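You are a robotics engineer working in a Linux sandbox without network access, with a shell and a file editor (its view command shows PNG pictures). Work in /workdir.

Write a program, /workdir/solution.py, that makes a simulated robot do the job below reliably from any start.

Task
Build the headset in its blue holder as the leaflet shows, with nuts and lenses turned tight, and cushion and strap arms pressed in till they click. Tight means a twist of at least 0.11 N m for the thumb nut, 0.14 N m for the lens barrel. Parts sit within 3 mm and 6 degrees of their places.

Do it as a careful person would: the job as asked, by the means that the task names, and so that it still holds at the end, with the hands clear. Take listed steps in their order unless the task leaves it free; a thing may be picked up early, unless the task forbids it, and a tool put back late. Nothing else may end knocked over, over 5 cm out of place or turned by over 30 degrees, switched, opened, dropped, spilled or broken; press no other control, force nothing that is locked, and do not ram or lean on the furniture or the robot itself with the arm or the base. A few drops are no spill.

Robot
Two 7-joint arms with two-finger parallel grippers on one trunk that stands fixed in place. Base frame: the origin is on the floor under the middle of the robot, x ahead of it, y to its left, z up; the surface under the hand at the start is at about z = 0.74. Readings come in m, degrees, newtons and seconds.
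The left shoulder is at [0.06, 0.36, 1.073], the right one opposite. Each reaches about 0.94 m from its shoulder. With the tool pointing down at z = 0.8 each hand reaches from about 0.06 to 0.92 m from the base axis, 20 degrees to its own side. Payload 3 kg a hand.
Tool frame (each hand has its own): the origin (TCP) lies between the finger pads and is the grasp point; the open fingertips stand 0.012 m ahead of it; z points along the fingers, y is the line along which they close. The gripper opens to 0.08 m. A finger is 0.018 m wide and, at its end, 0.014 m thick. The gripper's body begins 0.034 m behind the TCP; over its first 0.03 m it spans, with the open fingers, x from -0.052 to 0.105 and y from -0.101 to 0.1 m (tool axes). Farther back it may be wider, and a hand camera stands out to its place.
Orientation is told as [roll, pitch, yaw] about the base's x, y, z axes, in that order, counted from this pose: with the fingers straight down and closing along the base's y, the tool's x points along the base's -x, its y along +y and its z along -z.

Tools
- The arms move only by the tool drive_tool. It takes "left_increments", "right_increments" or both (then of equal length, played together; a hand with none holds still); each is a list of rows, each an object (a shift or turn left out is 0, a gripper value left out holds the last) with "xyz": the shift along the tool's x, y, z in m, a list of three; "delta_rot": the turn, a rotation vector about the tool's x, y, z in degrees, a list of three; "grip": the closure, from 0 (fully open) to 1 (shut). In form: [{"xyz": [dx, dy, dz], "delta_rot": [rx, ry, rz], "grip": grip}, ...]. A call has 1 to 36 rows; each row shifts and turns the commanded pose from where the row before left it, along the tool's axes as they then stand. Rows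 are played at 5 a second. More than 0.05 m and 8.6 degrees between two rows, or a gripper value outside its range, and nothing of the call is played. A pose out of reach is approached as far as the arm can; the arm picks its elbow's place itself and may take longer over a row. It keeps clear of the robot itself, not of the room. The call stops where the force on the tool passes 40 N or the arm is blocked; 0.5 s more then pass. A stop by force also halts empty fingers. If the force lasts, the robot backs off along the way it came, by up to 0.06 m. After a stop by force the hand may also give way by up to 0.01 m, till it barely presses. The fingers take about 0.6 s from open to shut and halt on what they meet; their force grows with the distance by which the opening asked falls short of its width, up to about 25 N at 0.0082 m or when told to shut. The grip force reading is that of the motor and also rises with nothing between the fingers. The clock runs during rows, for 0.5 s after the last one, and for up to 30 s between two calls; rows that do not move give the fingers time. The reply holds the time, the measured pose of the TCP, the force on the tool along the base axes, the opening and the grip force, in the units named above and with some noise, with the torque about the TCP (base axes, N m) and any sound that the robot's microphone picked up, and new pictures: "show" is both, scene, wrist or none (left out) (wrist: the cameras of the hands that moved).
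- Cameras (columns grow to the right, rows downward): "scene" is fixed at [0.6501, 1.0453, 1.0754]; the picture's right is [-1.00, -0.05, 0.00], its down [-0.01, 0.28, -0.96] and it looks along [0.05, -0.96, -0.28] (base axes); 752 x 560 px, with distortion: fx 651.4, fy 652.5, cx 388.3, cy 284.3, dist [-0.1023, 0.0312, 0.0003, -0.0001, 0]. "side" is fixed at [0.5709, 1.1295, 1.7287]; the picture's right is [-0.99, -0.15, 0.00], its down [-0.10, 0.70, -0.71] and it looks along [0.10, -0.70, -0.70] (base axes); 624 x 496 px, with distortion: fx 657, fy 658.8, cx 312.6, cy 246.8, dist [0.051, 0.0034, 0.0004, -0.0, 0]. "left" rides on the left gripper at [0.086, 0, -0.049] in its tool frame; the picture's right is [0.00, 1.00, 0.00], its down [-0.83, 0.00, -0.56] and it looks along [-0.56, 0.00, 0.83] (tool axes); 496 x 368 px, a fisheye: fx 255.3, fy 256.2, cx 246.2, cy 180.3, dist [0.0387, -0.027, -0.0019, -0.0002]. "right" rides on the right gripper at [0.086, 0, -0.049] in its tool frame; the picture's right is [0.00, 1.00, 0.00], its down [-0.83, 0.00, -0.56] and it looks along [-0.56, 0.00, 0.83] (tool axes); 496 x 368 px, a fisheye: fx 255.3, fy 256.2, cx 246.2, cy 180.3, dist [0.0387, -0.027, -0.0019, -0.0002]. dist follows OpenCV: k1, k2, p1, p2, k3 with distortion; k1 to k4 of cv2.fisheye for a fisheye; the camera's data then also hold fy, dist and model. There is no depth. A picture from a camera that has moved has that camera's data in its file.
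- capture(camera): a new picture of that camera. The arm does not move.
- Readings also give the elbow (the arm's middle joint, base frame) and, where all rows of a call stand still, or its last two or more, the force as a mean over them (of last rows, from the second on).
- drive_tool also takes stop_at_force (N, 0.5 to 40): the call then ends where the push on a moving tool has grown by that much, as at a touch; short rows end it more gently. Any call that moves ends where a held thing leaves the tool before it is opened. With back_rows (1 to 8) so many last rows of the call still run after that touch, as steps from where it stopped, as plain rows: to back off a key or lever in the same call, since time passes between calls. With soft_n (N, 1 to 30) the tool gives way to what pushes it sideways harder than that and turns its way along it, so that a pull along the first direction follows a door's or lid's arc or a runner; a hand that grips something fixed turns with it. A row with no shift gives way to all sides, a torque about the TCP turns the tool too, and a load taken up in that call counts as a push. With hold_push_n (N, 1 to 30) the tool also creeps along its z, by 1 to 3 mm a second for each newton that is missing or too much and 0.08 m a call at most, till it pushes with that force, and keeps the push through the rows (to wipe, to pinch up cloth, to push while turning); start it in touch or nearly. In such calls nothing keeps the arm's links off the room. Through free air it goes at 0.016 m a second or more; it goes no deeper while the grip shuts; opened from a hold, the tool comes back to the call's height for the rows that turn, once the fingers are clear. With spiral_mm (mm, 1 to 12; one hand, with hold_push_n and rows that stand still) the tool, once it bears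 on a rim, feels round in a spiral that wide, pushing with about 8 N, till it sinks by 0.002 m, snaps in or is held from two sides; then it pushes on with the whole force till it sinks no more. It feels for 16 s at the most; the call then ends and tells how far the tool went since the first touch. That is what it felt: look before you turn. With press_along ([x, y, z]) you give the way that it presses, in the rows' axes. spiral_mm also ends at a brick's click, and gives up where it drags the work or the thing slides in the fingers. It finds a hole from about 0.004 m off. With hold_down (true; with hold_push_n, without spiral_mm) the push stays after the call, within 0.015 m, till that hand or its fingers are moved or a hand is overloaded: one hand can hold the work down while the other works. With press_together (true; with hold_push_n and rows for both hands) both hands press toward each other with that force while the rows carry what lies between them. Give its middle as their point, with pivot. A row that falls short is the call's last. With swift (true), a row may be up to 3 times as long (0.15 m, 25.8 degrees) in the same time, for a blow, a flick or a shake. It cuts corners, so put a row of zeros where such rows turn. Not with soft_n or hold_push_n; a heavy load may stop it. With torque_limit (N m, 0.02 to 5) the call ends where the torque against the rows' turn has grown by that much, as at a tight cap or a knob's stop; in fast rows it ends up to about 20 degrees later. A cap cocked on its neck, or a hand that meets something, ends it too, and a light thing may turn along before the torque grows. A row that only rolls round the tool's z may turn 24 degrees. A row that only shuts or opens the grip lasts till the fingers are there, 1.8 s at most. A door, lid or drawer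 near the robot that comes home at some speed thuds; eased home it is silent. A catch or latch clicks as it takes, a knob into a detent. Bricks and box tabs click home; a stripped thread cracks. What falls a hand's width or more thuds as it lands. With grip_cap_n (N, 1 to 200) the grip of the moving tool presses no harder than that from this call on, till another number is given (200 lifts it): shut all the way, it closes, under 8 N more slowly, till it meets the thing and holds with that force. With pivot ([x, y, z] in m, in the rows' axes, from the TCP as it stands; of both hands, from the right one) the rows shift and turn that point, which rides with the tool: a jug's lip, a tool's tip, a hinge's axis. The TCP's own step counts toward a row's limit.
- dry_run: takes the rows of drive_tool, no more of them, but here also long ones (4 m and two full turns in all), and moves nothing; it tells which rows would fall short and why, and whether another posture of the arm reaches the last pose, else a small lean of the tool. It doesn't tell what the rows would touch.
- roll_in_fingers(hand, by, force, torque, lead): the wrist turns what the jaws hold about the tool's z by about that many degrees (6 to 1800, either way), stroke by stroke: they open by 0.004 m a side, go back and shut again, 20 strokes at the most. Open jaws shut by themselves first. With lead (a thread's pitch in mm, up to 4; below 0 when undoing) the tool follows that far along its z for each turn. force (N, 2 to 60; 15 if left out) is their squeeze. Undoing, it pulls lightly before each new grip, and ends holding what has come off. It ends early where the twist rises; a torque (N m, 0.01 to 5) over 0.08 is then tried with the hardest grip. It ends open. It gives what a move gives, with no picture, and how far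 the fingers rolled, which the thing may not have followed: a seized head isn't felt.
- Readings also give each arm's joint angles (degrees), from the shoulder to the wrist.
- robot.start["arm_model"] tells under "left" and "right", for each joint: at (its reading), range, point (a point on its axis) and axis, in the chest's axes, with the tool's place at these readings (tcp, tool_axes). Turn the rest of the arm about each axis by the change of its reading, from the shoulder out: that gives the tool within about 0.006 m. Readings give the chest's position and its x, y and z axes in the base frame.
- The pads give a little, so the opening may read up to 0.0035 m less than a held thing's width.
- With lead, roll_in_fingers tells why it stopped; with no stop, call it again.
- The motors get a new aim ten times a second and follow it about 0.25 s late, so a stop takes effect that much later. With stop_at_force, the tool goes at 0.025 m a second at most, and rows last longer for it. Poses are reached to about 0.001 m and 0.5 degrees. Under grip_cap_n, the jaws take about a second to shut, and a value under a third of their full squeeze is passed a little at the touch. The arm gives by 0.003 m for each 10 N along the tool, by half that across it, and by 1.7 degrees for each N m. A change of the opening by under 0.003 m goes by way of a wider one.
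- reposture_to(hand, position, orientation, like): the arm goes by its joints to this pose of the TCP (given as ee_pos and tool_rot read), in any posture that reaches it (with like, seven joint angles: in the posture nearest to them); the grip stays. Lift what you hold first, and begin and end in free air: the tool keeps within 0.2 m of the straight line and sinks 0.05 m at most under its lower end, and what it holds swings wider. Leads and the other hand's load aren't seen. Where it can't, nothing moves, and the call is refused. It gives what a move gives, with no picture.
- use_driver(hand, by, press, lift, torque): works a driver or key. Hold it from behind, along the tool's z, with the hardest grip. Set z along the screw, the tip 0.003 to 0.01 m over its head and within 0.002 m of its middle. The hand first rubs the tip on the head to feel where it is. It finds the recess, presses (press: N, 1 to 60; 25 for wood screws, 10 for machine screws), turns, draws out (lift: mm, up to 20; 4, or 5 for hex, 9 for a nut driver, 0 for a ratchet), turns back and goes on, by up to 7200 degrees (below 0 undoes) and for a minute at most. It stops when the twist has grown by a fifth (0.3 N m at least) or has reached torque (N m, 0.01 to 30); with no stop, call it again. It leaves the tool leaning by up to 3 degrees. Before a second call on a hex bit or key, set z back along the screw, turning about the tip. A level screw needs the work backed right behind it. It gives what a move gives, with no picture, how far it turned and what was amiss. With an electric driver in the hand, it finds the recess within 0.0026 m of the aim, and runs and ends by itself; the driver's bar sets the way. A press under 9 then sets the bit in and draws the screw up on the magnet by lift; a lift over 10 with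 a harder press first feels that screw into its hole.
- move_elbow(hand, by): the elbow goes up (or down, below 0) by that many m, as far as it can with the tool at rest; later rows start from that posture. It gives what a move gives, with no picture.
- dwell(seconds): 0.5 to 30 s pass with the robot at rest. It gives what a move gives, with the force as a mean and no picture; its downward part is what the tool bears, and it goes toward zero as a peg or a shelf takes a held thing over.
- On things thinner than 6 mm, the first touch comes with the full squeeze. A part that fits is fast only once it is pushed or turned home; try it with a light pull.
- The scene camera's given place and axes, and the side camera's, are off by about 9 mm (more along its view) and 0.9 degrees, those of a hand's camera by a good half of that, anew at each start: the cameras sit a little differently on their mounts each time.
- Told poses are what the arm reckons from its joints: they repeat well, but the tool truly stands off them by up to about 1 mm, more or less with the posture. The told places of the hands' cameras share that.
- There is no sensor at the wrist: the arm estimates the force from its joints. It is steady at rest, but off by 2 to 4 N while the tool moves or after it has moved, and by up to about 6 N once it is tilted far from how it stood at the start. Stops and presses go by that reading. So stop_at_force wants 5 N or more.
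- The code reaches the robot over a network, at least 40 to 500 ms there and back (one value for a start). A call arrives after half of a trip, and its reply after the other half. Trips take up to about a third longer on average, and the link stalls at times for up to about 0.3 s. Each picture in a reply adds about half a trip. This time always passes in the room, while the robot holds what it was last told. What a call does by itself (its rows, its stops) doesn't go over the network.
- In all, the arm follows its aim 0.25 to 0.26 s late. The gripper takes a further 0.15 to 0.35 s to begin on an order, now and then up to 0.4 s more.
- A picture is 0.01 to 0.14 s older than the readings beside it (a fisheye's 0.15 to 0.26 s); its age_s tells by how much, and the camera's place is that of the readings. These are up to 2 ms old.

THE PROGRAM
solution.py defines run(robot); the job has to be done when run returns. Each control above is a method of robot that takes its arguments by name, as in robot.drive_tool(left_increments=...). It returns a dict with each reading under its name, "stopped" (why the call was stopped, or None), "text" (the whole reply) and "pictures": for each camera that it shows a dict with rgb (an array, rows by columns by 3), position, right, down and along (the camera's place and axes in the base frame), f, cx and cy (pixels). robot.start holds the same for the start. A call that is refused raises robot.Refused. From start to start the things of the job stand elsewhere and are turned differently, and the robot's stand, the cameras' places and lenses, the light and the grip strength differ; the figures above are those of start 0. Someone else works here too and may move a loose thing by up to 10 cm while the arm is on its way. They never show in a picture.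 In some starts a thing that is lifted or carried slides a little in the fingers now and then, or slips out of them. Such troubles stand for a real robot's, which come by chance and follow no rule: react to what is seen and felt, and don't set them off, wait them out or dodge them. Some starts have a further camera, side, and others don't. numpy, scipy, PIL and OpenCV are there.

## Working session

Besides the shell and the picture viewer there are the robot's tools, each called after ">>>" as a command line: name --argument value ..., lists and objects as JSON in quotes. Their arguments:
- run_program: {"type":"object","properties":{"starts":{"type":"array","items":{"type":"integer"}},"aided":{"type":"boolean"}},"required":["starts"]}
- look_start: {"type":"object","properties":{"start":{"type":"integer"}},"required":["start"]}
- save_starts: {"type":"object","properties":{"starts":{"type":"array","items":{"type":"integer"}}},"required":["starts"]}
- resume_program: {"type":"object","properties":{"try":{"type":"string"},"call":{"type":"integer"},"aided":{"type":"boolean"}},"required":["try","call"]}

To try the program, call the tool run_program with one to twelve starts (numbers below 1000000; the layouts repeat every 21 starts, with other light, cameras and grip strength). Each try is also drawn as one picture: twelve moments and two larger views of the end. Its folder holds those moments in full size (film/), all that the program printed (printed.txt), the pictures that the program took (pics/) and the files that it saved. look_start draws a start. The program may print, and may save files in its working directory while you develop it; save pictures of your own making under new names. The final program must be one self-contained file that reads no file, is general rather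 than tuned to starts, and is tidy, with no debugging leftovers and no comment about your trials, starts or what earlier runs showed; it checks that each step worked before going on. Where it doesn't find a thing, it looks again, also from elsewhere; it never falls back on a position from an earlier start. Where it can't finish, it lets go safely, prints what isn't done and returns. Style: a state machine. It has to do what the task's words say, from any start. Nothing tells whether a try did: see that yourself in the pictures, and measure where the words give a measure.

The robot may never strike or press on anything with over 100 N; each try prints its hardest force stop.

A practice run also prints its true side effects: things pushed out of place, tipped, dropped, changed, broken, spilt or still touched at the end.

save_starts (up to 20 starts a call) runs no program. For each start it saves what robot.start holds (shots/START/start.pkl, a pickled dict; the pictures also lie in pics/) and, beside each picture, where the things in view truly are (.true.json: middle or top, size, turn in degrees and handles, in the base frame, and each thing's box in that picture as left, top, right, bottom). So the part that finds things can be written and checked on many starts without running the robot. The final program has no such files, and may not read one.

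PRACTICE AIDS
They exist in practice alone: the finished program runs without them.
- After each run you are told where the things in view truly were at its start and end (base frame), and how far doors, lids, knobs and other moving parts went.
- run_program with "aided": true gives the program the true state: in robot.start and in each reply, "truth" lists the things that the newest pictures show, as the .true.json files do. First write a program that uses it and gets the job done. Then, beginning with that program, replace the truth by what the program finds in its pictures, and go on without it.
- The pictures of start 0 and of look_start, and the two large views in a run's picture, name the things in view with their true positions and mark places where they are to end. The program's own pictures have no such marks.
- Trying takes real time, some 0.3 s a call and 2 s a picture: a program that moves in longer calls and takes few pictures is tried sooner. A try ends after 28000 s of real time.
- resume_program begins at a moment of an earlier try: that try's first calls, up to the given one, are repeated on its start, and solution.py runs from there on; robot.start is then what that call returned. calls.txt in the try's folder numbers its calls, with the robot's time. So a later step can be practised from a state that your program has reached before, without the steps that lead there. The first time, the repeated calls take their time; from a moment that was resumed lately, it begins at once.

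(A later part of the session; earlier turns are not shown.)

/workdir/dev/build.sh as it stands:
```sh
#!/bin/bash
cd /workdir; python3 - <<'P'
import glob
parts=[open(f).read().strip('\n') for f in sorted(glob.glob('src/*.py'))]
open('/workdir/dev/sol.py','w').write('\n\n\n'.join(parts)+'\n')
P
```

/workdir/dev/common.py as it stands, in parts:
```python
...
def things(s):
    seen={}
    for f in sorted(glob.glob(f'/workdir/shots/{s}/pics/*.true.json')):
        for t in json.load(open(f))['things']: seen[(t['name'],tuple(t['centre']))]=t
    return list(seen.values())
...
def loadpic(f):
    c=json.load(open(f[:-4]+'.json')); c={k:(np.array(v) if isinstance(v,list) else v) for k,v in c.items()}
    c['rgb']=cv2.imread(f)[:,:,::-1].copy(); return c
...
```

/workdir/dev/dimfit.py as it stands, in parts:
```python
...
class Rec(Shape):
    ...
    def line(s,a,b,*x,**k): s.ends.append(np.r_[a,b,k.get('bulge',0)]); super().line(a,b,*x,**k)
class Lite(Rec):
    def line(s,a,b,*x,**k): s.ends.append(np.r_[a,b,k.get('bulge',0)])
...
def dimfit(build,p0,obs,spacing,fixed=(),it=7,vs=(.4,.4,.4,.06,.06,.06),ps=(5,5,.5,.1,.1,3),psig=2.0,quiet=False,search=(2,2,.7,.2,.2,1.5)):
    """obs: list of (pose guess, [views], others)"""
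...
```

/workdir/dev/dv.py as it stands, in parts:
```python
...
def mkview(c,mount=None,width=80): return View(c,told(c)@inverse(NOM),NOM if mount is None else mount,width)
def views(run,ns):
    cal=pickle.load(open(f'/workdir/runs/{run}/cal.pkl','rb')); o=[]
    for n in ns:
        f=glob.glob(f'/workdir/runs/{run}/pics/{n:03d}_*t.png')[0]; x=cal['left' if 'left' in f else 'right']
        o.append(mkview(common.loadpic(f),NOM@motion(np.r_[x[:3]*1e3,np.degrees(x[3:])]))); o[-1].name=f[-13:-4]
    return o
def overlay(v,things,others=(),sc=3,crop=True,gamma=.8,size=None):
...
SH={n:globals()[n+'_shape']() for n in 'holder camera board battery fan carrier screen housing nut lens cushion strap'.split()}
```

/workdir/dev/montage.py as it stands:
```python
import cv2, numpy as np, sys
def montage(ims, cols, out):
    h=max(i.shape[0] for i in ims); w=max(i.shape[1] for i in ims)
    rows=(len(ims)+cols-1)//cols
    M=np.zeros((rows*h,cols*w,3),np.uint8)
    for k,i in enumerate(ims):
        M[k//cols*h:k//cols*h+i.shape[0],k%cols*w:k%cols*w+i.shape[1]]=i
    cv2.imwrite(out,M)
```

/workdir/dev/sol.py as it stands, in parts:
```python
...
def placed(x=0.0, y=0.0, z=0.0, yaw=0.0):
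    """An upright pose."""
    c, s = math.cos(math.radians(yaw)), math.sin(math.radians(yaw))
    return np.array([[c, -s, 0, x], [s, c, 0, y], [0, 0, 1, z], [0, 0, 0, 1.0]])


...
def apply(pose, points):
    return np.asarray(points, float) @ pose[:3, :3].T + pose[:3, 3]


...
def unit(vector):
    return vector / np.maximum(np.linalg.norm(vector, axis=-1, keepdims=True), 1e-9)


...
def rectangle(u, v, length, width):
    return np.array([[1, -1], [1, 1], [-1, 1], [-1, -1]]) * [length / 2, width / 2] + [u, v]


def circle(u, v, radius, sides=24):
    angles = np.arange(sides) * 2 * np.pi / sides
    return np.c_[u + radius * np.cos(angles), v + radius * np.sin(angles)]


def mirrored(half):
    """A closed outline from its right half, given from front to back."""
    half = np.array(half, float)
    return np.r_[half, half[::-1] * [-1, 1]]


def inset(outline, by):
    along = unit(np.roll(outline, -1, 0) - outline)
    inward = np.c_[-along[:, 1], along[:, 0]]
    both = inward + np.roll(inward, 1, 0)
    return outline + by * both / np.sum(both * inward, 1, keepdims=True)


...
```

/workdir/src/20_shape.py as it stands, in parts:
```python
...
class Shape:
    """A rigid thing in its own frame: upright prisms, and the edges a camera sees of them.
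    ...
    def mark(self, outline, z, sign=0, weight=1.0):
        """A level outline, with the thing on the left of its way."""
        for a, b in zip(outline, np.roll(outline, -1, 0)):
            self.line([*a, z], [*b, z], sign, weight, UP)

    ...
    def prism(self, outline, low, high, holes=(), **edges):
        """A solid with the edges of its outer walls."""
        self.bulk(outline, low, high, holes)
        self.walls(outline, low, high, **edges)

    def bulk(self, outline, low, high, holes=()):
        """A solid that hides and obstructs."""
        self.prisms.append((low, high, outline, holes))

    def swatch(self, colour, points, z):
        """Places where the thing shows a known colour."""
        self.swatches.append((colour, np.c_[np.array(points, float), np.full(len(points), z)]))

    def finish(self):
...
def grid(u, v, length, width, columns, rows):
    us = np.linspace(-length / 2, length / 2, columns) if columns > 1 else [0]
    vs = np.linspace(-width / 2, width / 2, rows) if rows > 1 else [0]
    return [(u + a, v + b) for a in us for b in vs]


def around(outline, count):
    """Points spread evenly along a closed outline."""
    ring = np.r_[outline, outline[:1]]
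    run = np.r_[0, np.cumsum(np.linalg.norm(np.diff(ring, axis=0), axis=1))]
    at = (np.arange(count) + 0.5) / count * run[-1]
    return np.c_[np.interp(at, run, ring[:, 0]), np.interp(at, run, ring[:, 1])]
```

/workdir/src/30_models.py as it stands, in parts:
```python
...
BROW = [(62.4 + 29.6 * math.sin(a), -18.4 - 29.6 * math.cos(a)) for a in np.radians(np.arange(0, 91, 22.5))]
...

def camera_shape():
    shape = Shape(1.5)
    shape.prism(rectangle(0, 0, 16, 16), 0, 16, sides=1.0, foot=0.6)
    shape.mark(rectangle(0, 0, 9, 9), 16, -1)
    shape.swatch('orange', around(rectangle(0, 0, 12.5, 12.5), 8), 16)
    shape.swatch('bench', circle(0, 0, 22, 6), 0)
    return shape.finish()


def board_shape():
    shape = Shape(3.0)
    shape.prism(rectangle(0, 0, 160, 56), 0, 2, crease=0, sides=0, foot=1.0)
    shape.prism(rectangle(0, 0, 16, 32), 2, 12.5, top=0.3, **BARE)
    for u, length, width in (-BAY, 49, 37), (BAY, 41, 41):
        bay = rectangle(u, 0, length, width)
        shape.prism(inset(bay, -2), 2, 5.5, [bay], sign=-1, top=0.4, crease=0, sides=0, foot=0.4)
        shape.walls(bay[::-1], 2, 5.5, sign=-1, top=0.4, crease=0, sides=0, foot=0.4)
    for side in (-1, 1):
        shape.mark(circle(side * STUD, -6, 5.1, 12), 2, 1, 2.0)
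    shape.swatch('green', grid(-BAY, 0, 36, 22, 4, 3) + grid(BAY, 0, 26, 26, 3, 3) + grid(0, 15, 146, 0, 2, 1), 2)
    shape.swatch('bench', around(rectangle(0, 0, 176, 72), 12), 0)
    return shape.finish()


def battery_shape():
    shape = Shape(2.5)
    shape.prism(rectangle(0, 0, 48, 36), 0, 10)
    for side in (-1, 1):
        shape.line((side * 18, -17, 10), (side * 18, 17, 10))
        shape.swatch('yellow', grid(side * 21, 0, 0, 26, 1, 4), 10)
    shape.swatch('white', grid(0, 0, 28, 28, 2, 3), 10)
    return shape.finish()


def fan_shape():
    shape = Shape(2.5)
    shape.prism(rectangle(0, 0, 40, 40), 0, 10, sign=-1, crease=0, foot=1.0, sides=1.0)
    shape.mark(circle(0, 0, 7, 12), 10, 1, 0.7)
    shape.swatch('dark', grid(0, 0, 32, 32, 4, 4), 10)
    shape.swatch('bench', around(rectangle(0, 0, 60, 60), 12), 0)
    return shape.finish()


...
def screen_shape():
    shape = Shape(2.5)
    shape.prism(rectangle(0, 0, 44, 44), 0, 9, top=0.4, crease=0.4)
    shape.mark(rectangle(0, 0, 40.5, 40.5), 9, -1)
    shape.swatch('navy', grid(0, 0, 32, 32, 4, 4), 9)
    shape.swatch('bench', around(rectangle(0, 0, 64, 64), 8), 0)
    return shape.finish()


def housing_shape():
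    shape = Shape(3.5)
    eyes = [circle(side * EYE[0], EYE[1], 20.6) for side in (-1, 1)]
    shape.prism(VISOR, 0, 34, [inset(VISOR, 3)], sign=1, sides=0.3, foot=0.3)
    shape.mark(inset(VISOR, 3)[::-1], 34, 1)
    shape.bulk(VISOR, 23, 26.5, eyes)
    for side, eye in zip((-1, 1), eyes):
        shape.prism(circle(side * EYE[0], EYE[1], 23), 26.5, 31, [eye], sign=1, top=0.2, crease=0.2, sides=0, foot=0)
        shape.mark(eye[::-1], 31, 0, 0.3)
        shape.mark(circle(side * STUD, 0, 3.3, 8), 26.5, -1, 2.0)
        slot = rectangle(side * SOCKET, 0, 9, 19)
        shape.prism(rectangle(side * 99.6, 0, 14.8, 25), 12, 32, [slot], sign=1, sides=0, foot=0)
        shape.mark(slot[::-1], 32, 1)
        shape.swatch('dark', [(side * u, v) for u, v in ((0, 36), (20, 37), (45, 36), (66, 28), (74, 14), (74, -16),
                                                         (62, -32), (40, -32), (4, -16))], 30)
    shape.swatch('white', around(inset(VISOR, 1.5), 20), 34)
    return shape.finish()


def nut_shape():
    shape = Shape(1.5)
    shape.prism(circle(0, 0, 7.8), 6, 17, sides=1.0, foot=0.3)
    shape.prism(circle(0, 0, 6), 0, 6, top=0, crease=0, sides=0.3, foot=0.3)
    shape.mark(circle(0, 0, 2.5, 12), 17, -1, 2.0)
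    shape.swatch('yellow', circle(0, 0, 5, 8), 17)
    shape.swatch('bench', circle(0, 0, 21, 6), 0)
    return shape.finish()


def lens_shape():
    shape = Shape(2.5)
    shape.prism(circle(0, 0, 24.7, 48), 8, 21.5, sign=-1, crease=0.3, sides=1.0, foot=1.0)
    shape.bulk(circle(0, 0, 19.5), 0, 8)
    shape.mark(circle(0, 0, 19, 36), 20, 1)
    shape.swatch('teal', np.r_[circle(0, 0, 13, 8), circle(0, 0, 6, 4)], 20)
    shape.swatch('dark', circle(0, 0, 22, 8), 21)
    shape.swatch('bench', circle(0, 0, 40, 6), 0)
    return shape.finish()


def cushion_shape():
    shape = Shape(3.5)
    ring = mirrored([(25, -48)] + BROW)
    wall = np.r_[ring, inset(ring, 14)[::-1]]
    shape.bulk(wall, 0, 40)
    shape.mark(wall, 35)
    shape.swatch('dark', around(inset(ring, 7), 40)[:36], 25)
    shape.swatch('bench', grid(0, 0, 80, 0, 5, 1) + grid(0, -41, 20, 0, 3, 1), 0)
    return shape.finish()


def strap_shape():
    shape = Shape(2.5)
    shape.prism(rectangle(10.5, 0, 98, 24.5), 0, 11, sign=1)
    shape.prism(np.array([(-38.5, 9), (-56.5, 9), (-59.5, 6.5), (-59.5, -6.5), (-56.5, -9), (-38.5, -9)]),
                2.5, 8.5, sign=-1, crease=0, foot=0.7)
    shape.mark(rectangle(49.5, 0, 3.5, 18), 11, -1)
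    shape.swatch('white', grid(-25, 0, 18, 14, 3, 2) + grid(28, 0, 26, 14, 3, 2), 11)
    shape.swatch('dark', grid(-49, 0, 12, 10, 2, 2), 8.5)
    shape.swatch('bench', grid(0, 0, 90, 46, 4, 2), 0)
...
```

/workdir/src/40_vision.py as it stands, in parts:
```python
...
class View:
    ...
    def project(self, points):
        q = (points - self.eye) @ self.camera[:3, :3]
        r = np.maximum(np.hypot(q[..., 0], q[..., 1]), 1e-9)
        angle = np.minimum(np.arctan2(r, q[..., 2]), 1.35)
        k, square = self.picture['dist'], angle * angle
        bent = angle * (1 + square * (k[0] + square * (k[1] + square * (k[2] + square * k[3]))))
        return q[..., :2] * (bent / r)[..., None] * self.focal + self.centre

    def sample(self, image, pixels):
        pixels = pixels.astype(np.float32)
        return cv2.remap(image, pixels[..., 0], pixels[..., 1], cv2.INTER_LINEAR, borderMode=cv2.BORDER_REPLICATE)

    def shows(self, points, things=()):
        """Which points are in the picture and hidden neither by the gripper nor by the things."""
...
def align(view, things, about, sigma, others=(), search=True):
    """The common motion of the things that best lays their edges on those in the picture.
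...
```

View /workdir/v/a.png

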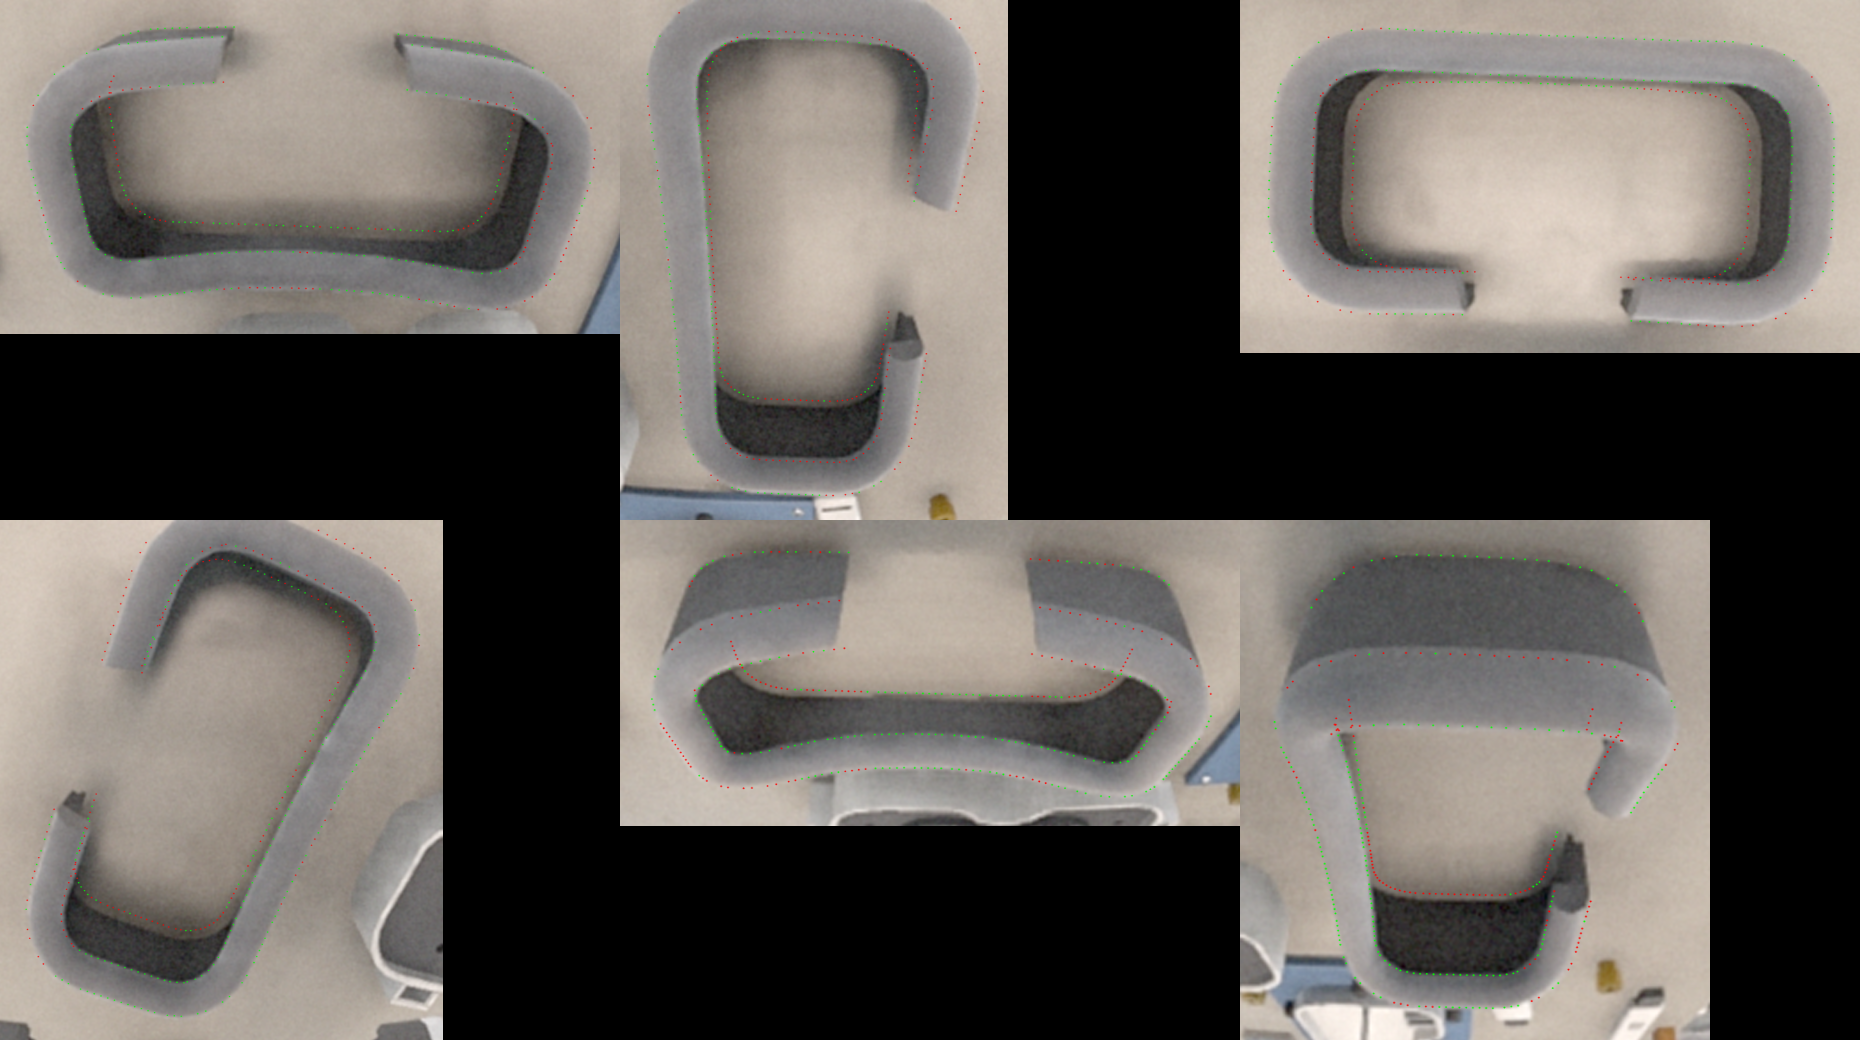

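```bash
cd /workdir && cat > dev/t6.py <<'E'
from dimfit import *
def cline(p,d):
    r=p.R-d; A=np.radians(np.arange(0,91,22.5))
    half=[(p.gap,-48+d),(44,-48+d)]+[(92-p.R+r*math.sin(a),-48+p.R-r*math.cos(a)) for a in A]+[(92-p.R+r*math.cos(a),48-p.R+r*math.sin(a)) for a in A]+[(44,48-d),(28,48-d),(14,48-d)]
    return mirrored(half)
def cushion(s,p):
    c=cline(p,6); h=p.h0+p.k*(c[:,0]/86)**2+p.k1*np.abs(c[:,0]/86); C=np.c_[cline(p,p.d),h]; D=np.c_[cline(p,p.d2),h+p.h2]
    o,i=cline(p,p.o),cline(p,p.i); co,ci=cline(p,2),cline(p,7)
    for n in range(len(c)-1):
        s.line(C[n],C[n+1],bulge=p.r); s.line(D[n+1],D[n],bulge=p.r2)
        t=unit(c[n+1]-c[n]); f=np.array([t[1],-t[0],0])
        s.line([*o[n],p.zo],[*o[n+1],p.zo],-1,.7,f); s.line([*i[n+1],p.zi],[*i[n],p.zi],-1,.7*(n!=len(c)//2-1),-f)
        s.bulk(np.array([co[n],co[n+1],ci[n+1],ci[n]]),6,round(min(h[n],h[n+1])/3)*3)
    for k in(-1,1):
        a,b=[k*p.gap,-48+p.o,6],[k*p.gap,-48+p.o,25]
        s.line(*((a,b) if k>0 else (b,a)),-1,2,(0,-1,0))
V=views('005_start0',[74,76,77,80])+views('006_start0',[66,70,54])
r=dimfit(cushion,dict(R=30,gap=27,d=6.5,r=6,d2=6.5,r2=6,h2=0,h0=27,k=21,k1=0,o=0,i=7.5,zo=4,zi=0),[(placed(699.6,-175.4,740,-92),V)],3,it=16,search=(.5,.5,.3,.1,.1,.3),psig=4,ps=(2,2,.1,.1,.1,1),vs=(.25,.25,.25,.05,.05,.05))
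montage([overlay(*x,sc=4,size=(620,520),gamma=.55) for x in r[:6]],3,'/workdir/v/a.png')
E
cat > dev/t7.py <<'E'
from dimfit import *
K=dict(it=10,search=(1,1,.3,.1,.1,1),ps=(2,2,.1,.1,.1,2))
ims=[]
def camera(s,p):
    s.prism(rectangle(0,0,p.L,p.L),0,p.h,sides=1,foot=.6); s.mark(rectangle(0,0,p.l,p.l),p.h2,-1)
r=dimfit(camera,dict(L=16,h=16,l=9,h2=16),[(placed(576,368,740,-146),views('005_start0',[59,61,62,63,66])),(placed(529,146,740,84),views('006_start0',[81]))],1,**K); ims+=[r[0],r[3],r[5]]
def battery(s,p):
    s.prism(rectangle(0,0,p.L,p.W),0,p.h)
    for k in(-1,1): s.line((k*p.b,-17,p.h),(k*p.b,17,p.h))
r=dimfit(battery,dict(L=48,W=36,h=10,b=18),[(placed(632,207,740,-32),views('005_start0',[44,46,47,49,52]))],1.5,**K); ims+=[r[0],r[3]]
def fan(s,p):
    s.prism(rectangle(0,0,p.L,p.L),0,p.h,sign=-1,crease=0,foot=1,sides=1); s.mark(circle(0,0,p.r,12),p.h2,1,.7)
r=dimfit(fan,dict(L=40,h=10,r=7,h2=10),[(placed(720,484,740,-41),views('005_start0',[35,37,38,42]))],1.5,**K); ims+=[r[0],r[3]]
def nut(s,p):
    s.prism(circle(0,0,p.r),p.z,p.h,sides=1,foot=.3); s.prism(circle(0,0,p.f),0,p.z,top=0,crease=0,sides=.3,foot=.3); s.mark(circle(0,0,p.b,12),p.h,-1,2)
r=dimfit(nut,dict(r=7.8,z=6,h=17,f=6,b=2.5),[(placed(613,-8,740,79),views('005_start0',[91,92,93,95,97])+views('006_start0',[77,81]))],1,**K); ims+=[r[0],r[5]]
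def lens(s,p):
    s.prism(circle(0,0,p.r,48),p.z,p.h,sign=-1,crease=.3,sides=1,foot=1); s.prism(circle(0,0,p.f),0,p.z,sign=-1,top=0,crease=0); s.mark(circle(0,0,p.g,36),p.h2,1)
r=dimfit(lens,dict(r=24.7,z=8,h=21.5,f=20,g=19,h2=20),[(placed(573,-287,740,0),views('005_start0',[82,83,84,86,89])+views('006_start0',[73,70,66]))],1.5,**K); ims+=[r[0],r[3],r[5]]
def strap(s,p):
    s.prism(np.array([(p.a,-p.W),(p.a,p.W),(p.b,p.W),(p.b,-p.W)]),0,p.h,sign=1)
    s.prism(np.array([(p.b,p.w),(p.c,p.w),(-59.5,p.w2),(-59.5,-p.w2),(p.c,-p.w),(p.b,-p.w)]),p.z0,p.z1,sign=-1,crease=0,foot=.7)
    s.mark(rectangle(p.m,0,p.ml,p.mw),p.h,-1)
r=dimfit(strap,dict(a=59.5,b=-38.5,W=12.25,h=11,w=9,c=-56.5,w2=6.5,z0=2.5,z1=8.5,m=49.5,ml=3.5,mw=18),[(placed(569,94,740,93),views('005_start0',[100,101,102,103,106])+views('006_start0',[77,81]))],1.5,**K); ims+=[r[0],r[3],r[5],r[6]]
montage([overlay(*x,sc=6,size=(440,330),gamma=.6) for x in ims],4,'/workdir/v/b.png')
E
cd dev; python3 t6.py;python3 t7.py
```

```text
cushion R=30.07(0.12) gap=29.23(0.84) d=4.36(0.30) r=3.72(0.29) d2=8.32(0.20) r2=5.99(0.18) h2=-2.21(0.15) h0=28.35(0.31) k=22.35(0.69) k1=-2.41(0.86) o=-0.21(0.19) i=5.68(0.19) zo=5.43(0.45) zi=0.52(0.31)
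  sup [0.64 0.6  0.63 0.64 0.48 0.51 0.5 ] bloom [-0.03 -0.05 -0.02  0.02  0.08 -0.   -0.03]
  pose [array([ 699.65, -176.21,  740.  ,   -0.07,    0.02,  -92.07])] view rms [0.14 0.12 0.19 0.   0.01 0.01]
camera L=15.27(0.07) h=15.41(0.19) l=9.25(0.09) h2=16.23(0.18)
  sup [0.74 0.63 0.68 0.63 0.7  0.5 ] bloom [ 0.04 -0.02 -0.01  0.   -0.02  0.13]
  pose [array([ 575.65,  368.2 ,  739.99,   -0.01,    0.03, -145.5 ]), array([529.27, 145.66, 740.  ,  -0.  ,  -0.  ,  84.47])] view rms [0.17 0.19 0.09 0.   0.   0.  ]
battery L=46.72(0.17) W=34.75(0.14) h=9.26(0.44) b=16.93(0.06)
  sup [0.7  0.67 0.72 0.74 0.73] bloom [-0.17  0.   -0.02  0.   -0.08]
  pose [array([632.49, 206.57, 739.99,   0.02,   0.01, -31.71])] view rms [0.08 0.16 0.14 0.   0.   0.  ]
fan L=39.55(0.21) h=8.44(0.44) r=7.67(0.07) h2=8.47(0.39)
  sup [0.79 0.68 0.87 0.75] bloom [-0.15 -0.09  0.24  0.04]
  pose [array([720.4 , 483.17, 740.  ,   0.02,  -0.  , -41.19])] view rms [0.05 0.14 0.14 0.   0.   0.  ]
nut r=7.90(0.03) z=7.16(0.26) h=17.26(0.18) f=6.17(0.12) b=2.81(0.06)
  sup [0.73 0.81 0.74 0.85 0.74 0.77 0.67] bloom [ 0.17 -0.14  0.16 -0.15  0.12  0.11  0.1 ]
  pose [array([612.54,  -8.81, 740.04,   0.01,   0.01,  79.49])] view rms [0.18 0.15 0.12 0.   0.   0.  ]
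lens r=24.84(0.06) z=8.52(0.28) h=20.96(0.23) f=19.10(0.27) g=19.00(2.00) h2=20.00(2.00)
  sup [0.72 0.86 0.7  0.86 0.68 0.57 0.57 0.66] bloom [-0.11 -0.01 -0.11 -0.   -0.06  0.18  0.1   0.12]
  pose [array([ 572.49, -287.96,  740.01,    0.02,    0.03,   -0.43])] view rms [0.11 0.06 0.21 0.   0.   0.  ]
strap a=58.79(0.21) b=-38.01(0.12) W=12.08(0.05) h=10.83(0.18) w=9.05(0.07) c=-55.42(0.36) w2=6.80(0.18) z0=2.52(0.23) z1=9.80(0.21) m=49.89(0.19) ml=3.95(0.12) mw=17.85(0.28)
  sup [0.63 0.77 0.76 0.78 0.73 0.57 0.64] bloom [ 0.    0.13 -0.09  0.16 -0.05  0.03  0.07]
  pose [array([568.06,  92.46, 739.99,   0.11,  -0.12,  92.81])] view rms [0.17 0.16 0.3  0.   0.01 0.02]
```

View /workdir/v/b.png

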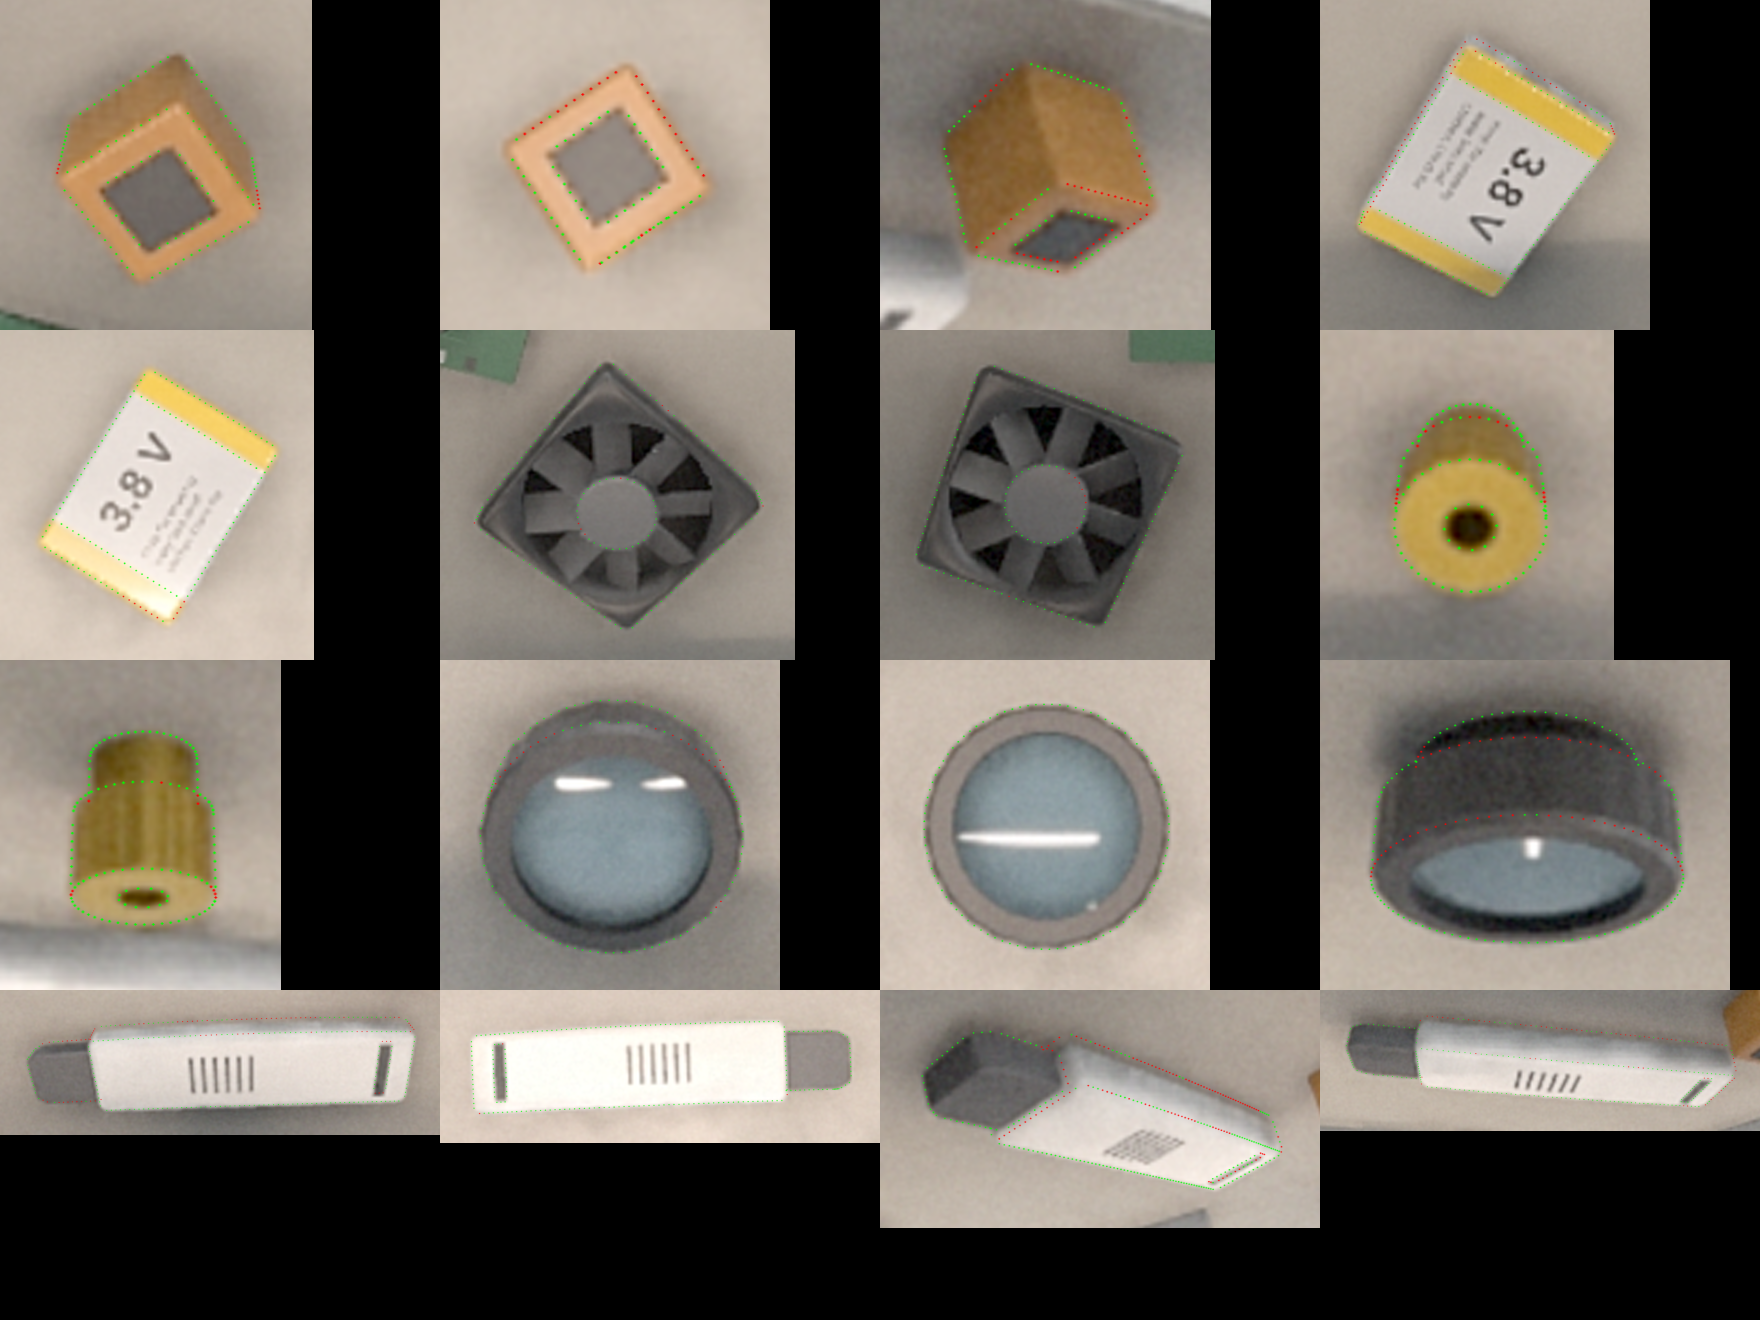

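```bash
cd /workdir && python3 - <<'E'
p='src/30_models.py'; s=open(p).read()
i=s.index('def camera_shape'); j=s.index('def board_shape')
s=s[:i]+'''def camera_shape():
    shape = Shape(1.5)
    shape.prism(rectangle(0, 0, 15.4, 15.4), 0, 15.5, sides=1.0, foot=0.6)
    shape.mark(rectangle(0, 0, 9.2, 9.2), 16.2, -1)
    shape.swatch('orange', around(rectangle(0, 0, 12.5, 12.5), 8), 15.5)
    shape.swatch('bench', circle(0, 0, 24, 8), 0)
    return shape.finish()


'''+s[j:]
s=s.replace("rectangle(0, 0, 48, 36), 0, 10)","rectangle(0, 0, 47, 35), 0, 9.4)").replace("shape.line((side * 18, -17, 10), (side * 18, 17, 10))","shape.line((side * 17, -17, 9.4), (side * 17, 17, 9.4))").replace("grid(side * 21, 0, 0, 26, 1, 4), 10)","grid(side * 20.3, 0, 0, 26, 1, 4), 9.4)").replace("shape.swatch('white', grid(0, 0, 28, 28, 2, 3), 10)","shape.swatch('white', grid(0, 0, 26, 26, 2, 3), 9.4)")
s=s.replace("rectangle(0, 0, 40, 40), 0, 10, sign=-1","rectangle(0, 0, 39.5, 39.5), 0, 9, sign=-1").replace("circle(0, 0, 7, 12), 10, 1, 0.7)","circle(0, 0, 7.7, 12), 9, 1, 0.7)").replace("grid(0, 0, 32, 32, 4, 4), 10)","grid(0, 0, 32, 32, 4, 4), 9)")
s=s.replace("EYE[1], 20.6)","EYE[1], 21.1)").replace("EYE[1], 23), 26.5, 31, [eye]","EYE[1], 23.75), 26.5, 32.7, [eye]").replace("shape.mark(eye[::-1], 31, 0, 0.3)","shape.mark(eye[::-1], 32.7, 0, 0.3)")
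i=s.index('def nut_shape')
s=s[:i]+'''def nut_shape():
    shape = Shape(1.5)
    shape.prism(circle(0, 0, 7.9), 7, 17.2, sides=1.0, foot=0.3)
    shape.prism(circle(0, 0, 6.1), 0, 7, top=0, crease=0, sides=0.3, foot=0.3)
    shape.mark(circle(0, 0, 2.8, 12), 17.2, -1, 2.0)
    shape.swatch('brass', circle(0, 0, 5.3, 8), 17.2)
    shape.swatch('bench', circle(0, 0, 22, 8), 0)
    return shape.finish()


def lens_shape():
    shape = Shape(2.5)
    shape.prism(circle(0, 0, 24.8, 48), 8.5, 21, [circle(0, 0, 20)], sign=-1, crease=0.3, sides=1.0, foot=1.0)
    shape.bulk(circle(0, 0, 19.3), 0, 17)
    shape.mark(circle(0, 0, 19.2, 36), 19, 1, 0.3)
    shape.swatch('teal', np.r_[circle(0, 0, 13, 8), circle(0, 0, 6, 4)], 19)
    shape.swatch('dark', circle(0, 0, 22, 8), 21)
    shape.swatch('bench', circle(0, 0, 42, 8), 0)
    return shape.finish()


def cushion_shape():
    shape = Shape(3.5)
    rim = mirrored([(28, -48), (44, -48)] + BROW + [(44, 48), (28, 48), (14, 48)])
    across = np.abs(inset(rim, 6)[:, 0]) / 86
    height = 28.3 - 2.4 * across + 22.4 * across ** 2
    outer, inner = np.c_[inset(rim, 4.4), height], np.c_[inset(rim, 8.3), height - 2.2]
    for a, b in itertools.pairwise(range(len(rim))):
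        along = unit(rim[b] - rim[a])
        face = np.array([along[1], -along[0], 0])
        shape.line(outer[a], outer[b], bulge=3.7)
        shape.line(inner[b], inner[a], bulge=6.0)
        shape.line([*rim[a], 5.4], [*rim[b], 5.4], -1, 0.7, face)
        shape.line([*inset(rim, 5.7)[b], 0.5], [*inset(rim, 5.7)[a], 0.5], -1, 0.7, -face)
        top = 4 * round(min(height[a], height[b]) / 4)
        for near, far, low in (0.6, 5, 0), (2.5, 12, top - 5):
            shape.bulk(np.r_[inset(rim, near)[[a, b]], inset(rim, far)[[b, a]]], low, top)
    middle = np.c_[inset(rim, 7), height + 3]
    for level in 33, 41, 50:
        shape.swatch('foam', middle[np.abs(middle[:, 2] - level) < 4.5, :2], level)
    shape.swatch('bench', grid(0, 0, 80, 0, 5, 1) + grid(0, -41, 24, 0, 5, 1), 0)
    return shape.finish()


def strap_shape():
    shape = Shape(2.5)
    shape.prism(rectangle(10.4, 0, 96.8, 24.2), 0, 10.8, sign=1)
    shape.prism(np.array([(-38, 9), (-55.4, 9), (-59.5, 6.8), (-59.5, -6.8), (-55.4, -9), (-38, -9)]),
                1.7, 9.6, sign=-1, crease=0, foot=0.7)
    shape.mark(rectangle(49.9, 0, 3.9, 17.9), 10.9, -1)
    shape.swatch('white', grid(-25, 0, 18, 14, 3, 2) + grid(30, 0, 22, 14, 3, 2), 10.8)
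    shape.swatch('dark', grid(-49, 0, 12, 10, 2, 2), 9.6)
    shape.swatch('bench', grid(0, 0, 90, 46, 4, 2), 0)
    return shape.finish()
'''
open(p,'w').write(s)
E
dev/build.sh
cat >> dev/dv.py <<'E'
KIND={'main board':'board','flat battery':'battery','cooling fan':'fan','screen carrier':'carrier','visor housing':'housing','camera module':'camera','eye screen':'screen','thumb nut':'nut','lens barrel':'lens','strap arm':'strap','face cushion':'cushion'}
def truth(s): return [(KIND[t['name']],placed(t['centre'][0]*1e3,t['centre'][1]*1e3,740,t['yaw'])) for t in common.things(s)]
E
cat > dev/t8.py <<'E'
from dv import *
from collections import defaultdict
S=defaultdict(list)
for s in range(40):
    T=[(SH[k],p) for k,p in truth(s)]; names=[k for k,p in truth(s)]
    for h in 'left','right':
        v=mkview(common.loadpic(f'/workdir/shots/{s}/pics/000_{h}.png'))
        f=align(v,T,v.camera,(4,4,4,.5,.5,.5)); T2=[(sh,f.change@p) for sh,p in T]
        P=np.array([(x,y,740) for x in range(520,930,10) for y in range(-450,620,10)],float); P=P[v.shows(P)]; P=P[np.linalg.norm(P-v.eye,axis=1)<520]
        img=np.log(cv2.GaussianBlur(v.rgb.astype(np.float32),(0,0),.6)+6)
        bench=np.median(v.sample(img,v.project(P)[None])[0],0)
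        for k,(sh,p) in zip(names,T2):
            if np.linalg.norm(p[:3,3]-v.eye)>480: continue
            g=align(v,[(sh,p)],p,(1,1,.1,.1,.1,1),[t for t in T2 if t[1] is not p])
            if g.support<.35: continue
            for c,pts in sh.swatches:
                Q=apply(g.change@p,pts+[0,0,.5]); Q=Q[v.shows(Q)]
                if len(Q)>2:
                    x=v.sample(img,v.project(Q)[None])[0]-bench
                    S[c,k if c!='bench' else ''].append(np.c_[x.mean(1),x[:,0]-x[:,1],x[:,2]-x[:,1]])
        if s%8==0: print(s,h,round(f.support,2),np.exp(bench))
pickle.dump(dict(S),open('/workdir/dev/col.pkl','wb'))
for k in sorted(S):
    X=np.concatenate(S[k]); print(k,len(S[k]),*[np.percentile(X[:,i],[3,16,50,84,97]) for i in range(3)])
E
cd dev; time python3 t8.py
```

```text
0 left 0.6 [153.97 140.21 123.19]
0 right 0.61 [163.81 146.75 130.27]
8 left 0.58 [131.45 133.54 125.24]
8 right 0.55 [140.6  138.1  128.74]
16 left 0.63 [122.55 123.8  126.18]
16 right 0.59 [125.57 128.95 129.72]
24 left 0.6 [130.14 129.08 129.2 ]
24 right 0.52 [109.24 110.58 110.92]
32 left 0.54 [143.34 141.86 135.57]
32 right 0.54 [93.04 90.66 87.58]
('bench', '') 495 [-0.35 -0.18 -0.03  0.06  0.17] [-0.02 -0.    0.    0.01  0.02] [-0.03 -0.01 -0.    0.01  0.03]
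('brass', 'nut') 67 [-0.57 -0.4  -0.22  0.2   0.49] [0.01 0.12 0.18 0.2  0.21] [-0.82 -0.78 -0.68 -0.48 -0.16]
('dark', 'fan') 31 [-1.87 -1.52 -0.92 -0.58 -0.48] [-0.09 -0.06 -0.04 -0.01 -0.  ] [0.01 0.04 0.07 0.09 0.11]
('dark', 'housing') 8 [-0.8  -0.77 -0.7  -0.64 -0.59] [-0.08 -0.06 -0.05 -0.04 -0.03] [0.05 0.07 0.08 0.09 0.11]
('dark', 'lens') 71 [-1.14 -0.97 -0.81 -0.66 -0.45] [-0.1  -0.07 -0.04 -0.02 -0.  ] [0.01 0.03 0.05 0.08 0.11]
('dark', 'strap') 126 [-0.93 -0.82 -0.71 -0.62 -0.53] [-0.07 -0.06 -0.04 -0.03 -0.02] [0.03 0.05 0.08 0.09 0.1 ]
('foam', 'cushion') 108 [-0.53 -0.35 -0.25 -0.17 -0.05] [-0.07 -0.06 -0.05 -0.03 -0.01] [0.02 0.07 0.09 0.11 0.12]
('green', 'board') 29 [-0.73 -0.68 -0.64 -0.59 -0.54] [-0.76 -0.71 -0.66 -0.6  -0.47] [-0.29 -0.28 -0.26 -0.24 -0.2 ]
('grey', 'carrier') 12 [-0.04  0.02  0.07  0.11  0.14] [-0.06 -0.06 -0.05 -0.05 -0.04] [0.08 0.08 0.09 0.09 0.1 ]
('navy', 'screen') 57 [-1.48 -1.34 -1.17 -1.   -0.81] [-0.28 -0.24 -0.2  -0.14 -0.08] [0.25 0.37 0.49 0.58 0.62]
('orange', 'camera') 71 [-0.47 -0.35 -0.23 -0.12 -0.04] [0.21 0.24 0.29 0.35 0.37] [-0.48 -0.42 -0.3  -0.22 -0.17]
('teal', 'lens') 71 [-0.51 -0.42 -0.27 -0.17  0.27] [-0.3  -0.29 -0.27 -0.23 -0.09] [0.09 0.14 0.16 0.17 0.18]
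('white', 'battery') 28 [0.19 0.27 0.35 0.41 0.56] [-0.04 -0.03 -0.03 -0.01  0.02] [0.01 0.04 0.06 0.07 0.08]
('white', 'housing') 4 [0.08 0.18 0.28 0.37 0.42] [-0.04 -0.04 -0.03 -0.02 -0.01] [0.01 0.03 0.04 0.06 0.06]
('white', 'strap') 127 [0.23 0.3  0.4  0.48 0.54] [-0.05 -0.04 -0.03 -0.03 -0.02] [0.03 0.04 0.05 0.06 0.07]
('yellow', 'battery') 56 [-0.14 -0.02  0.07  0.16  0.46] [0.07 0.15 0.17 0.19 0.2 ] [-0.93 -0.84 -0.67 -0.45 -0.14]
real	0m28.553s
user	0m53.281s
sys	0m0.484s
```

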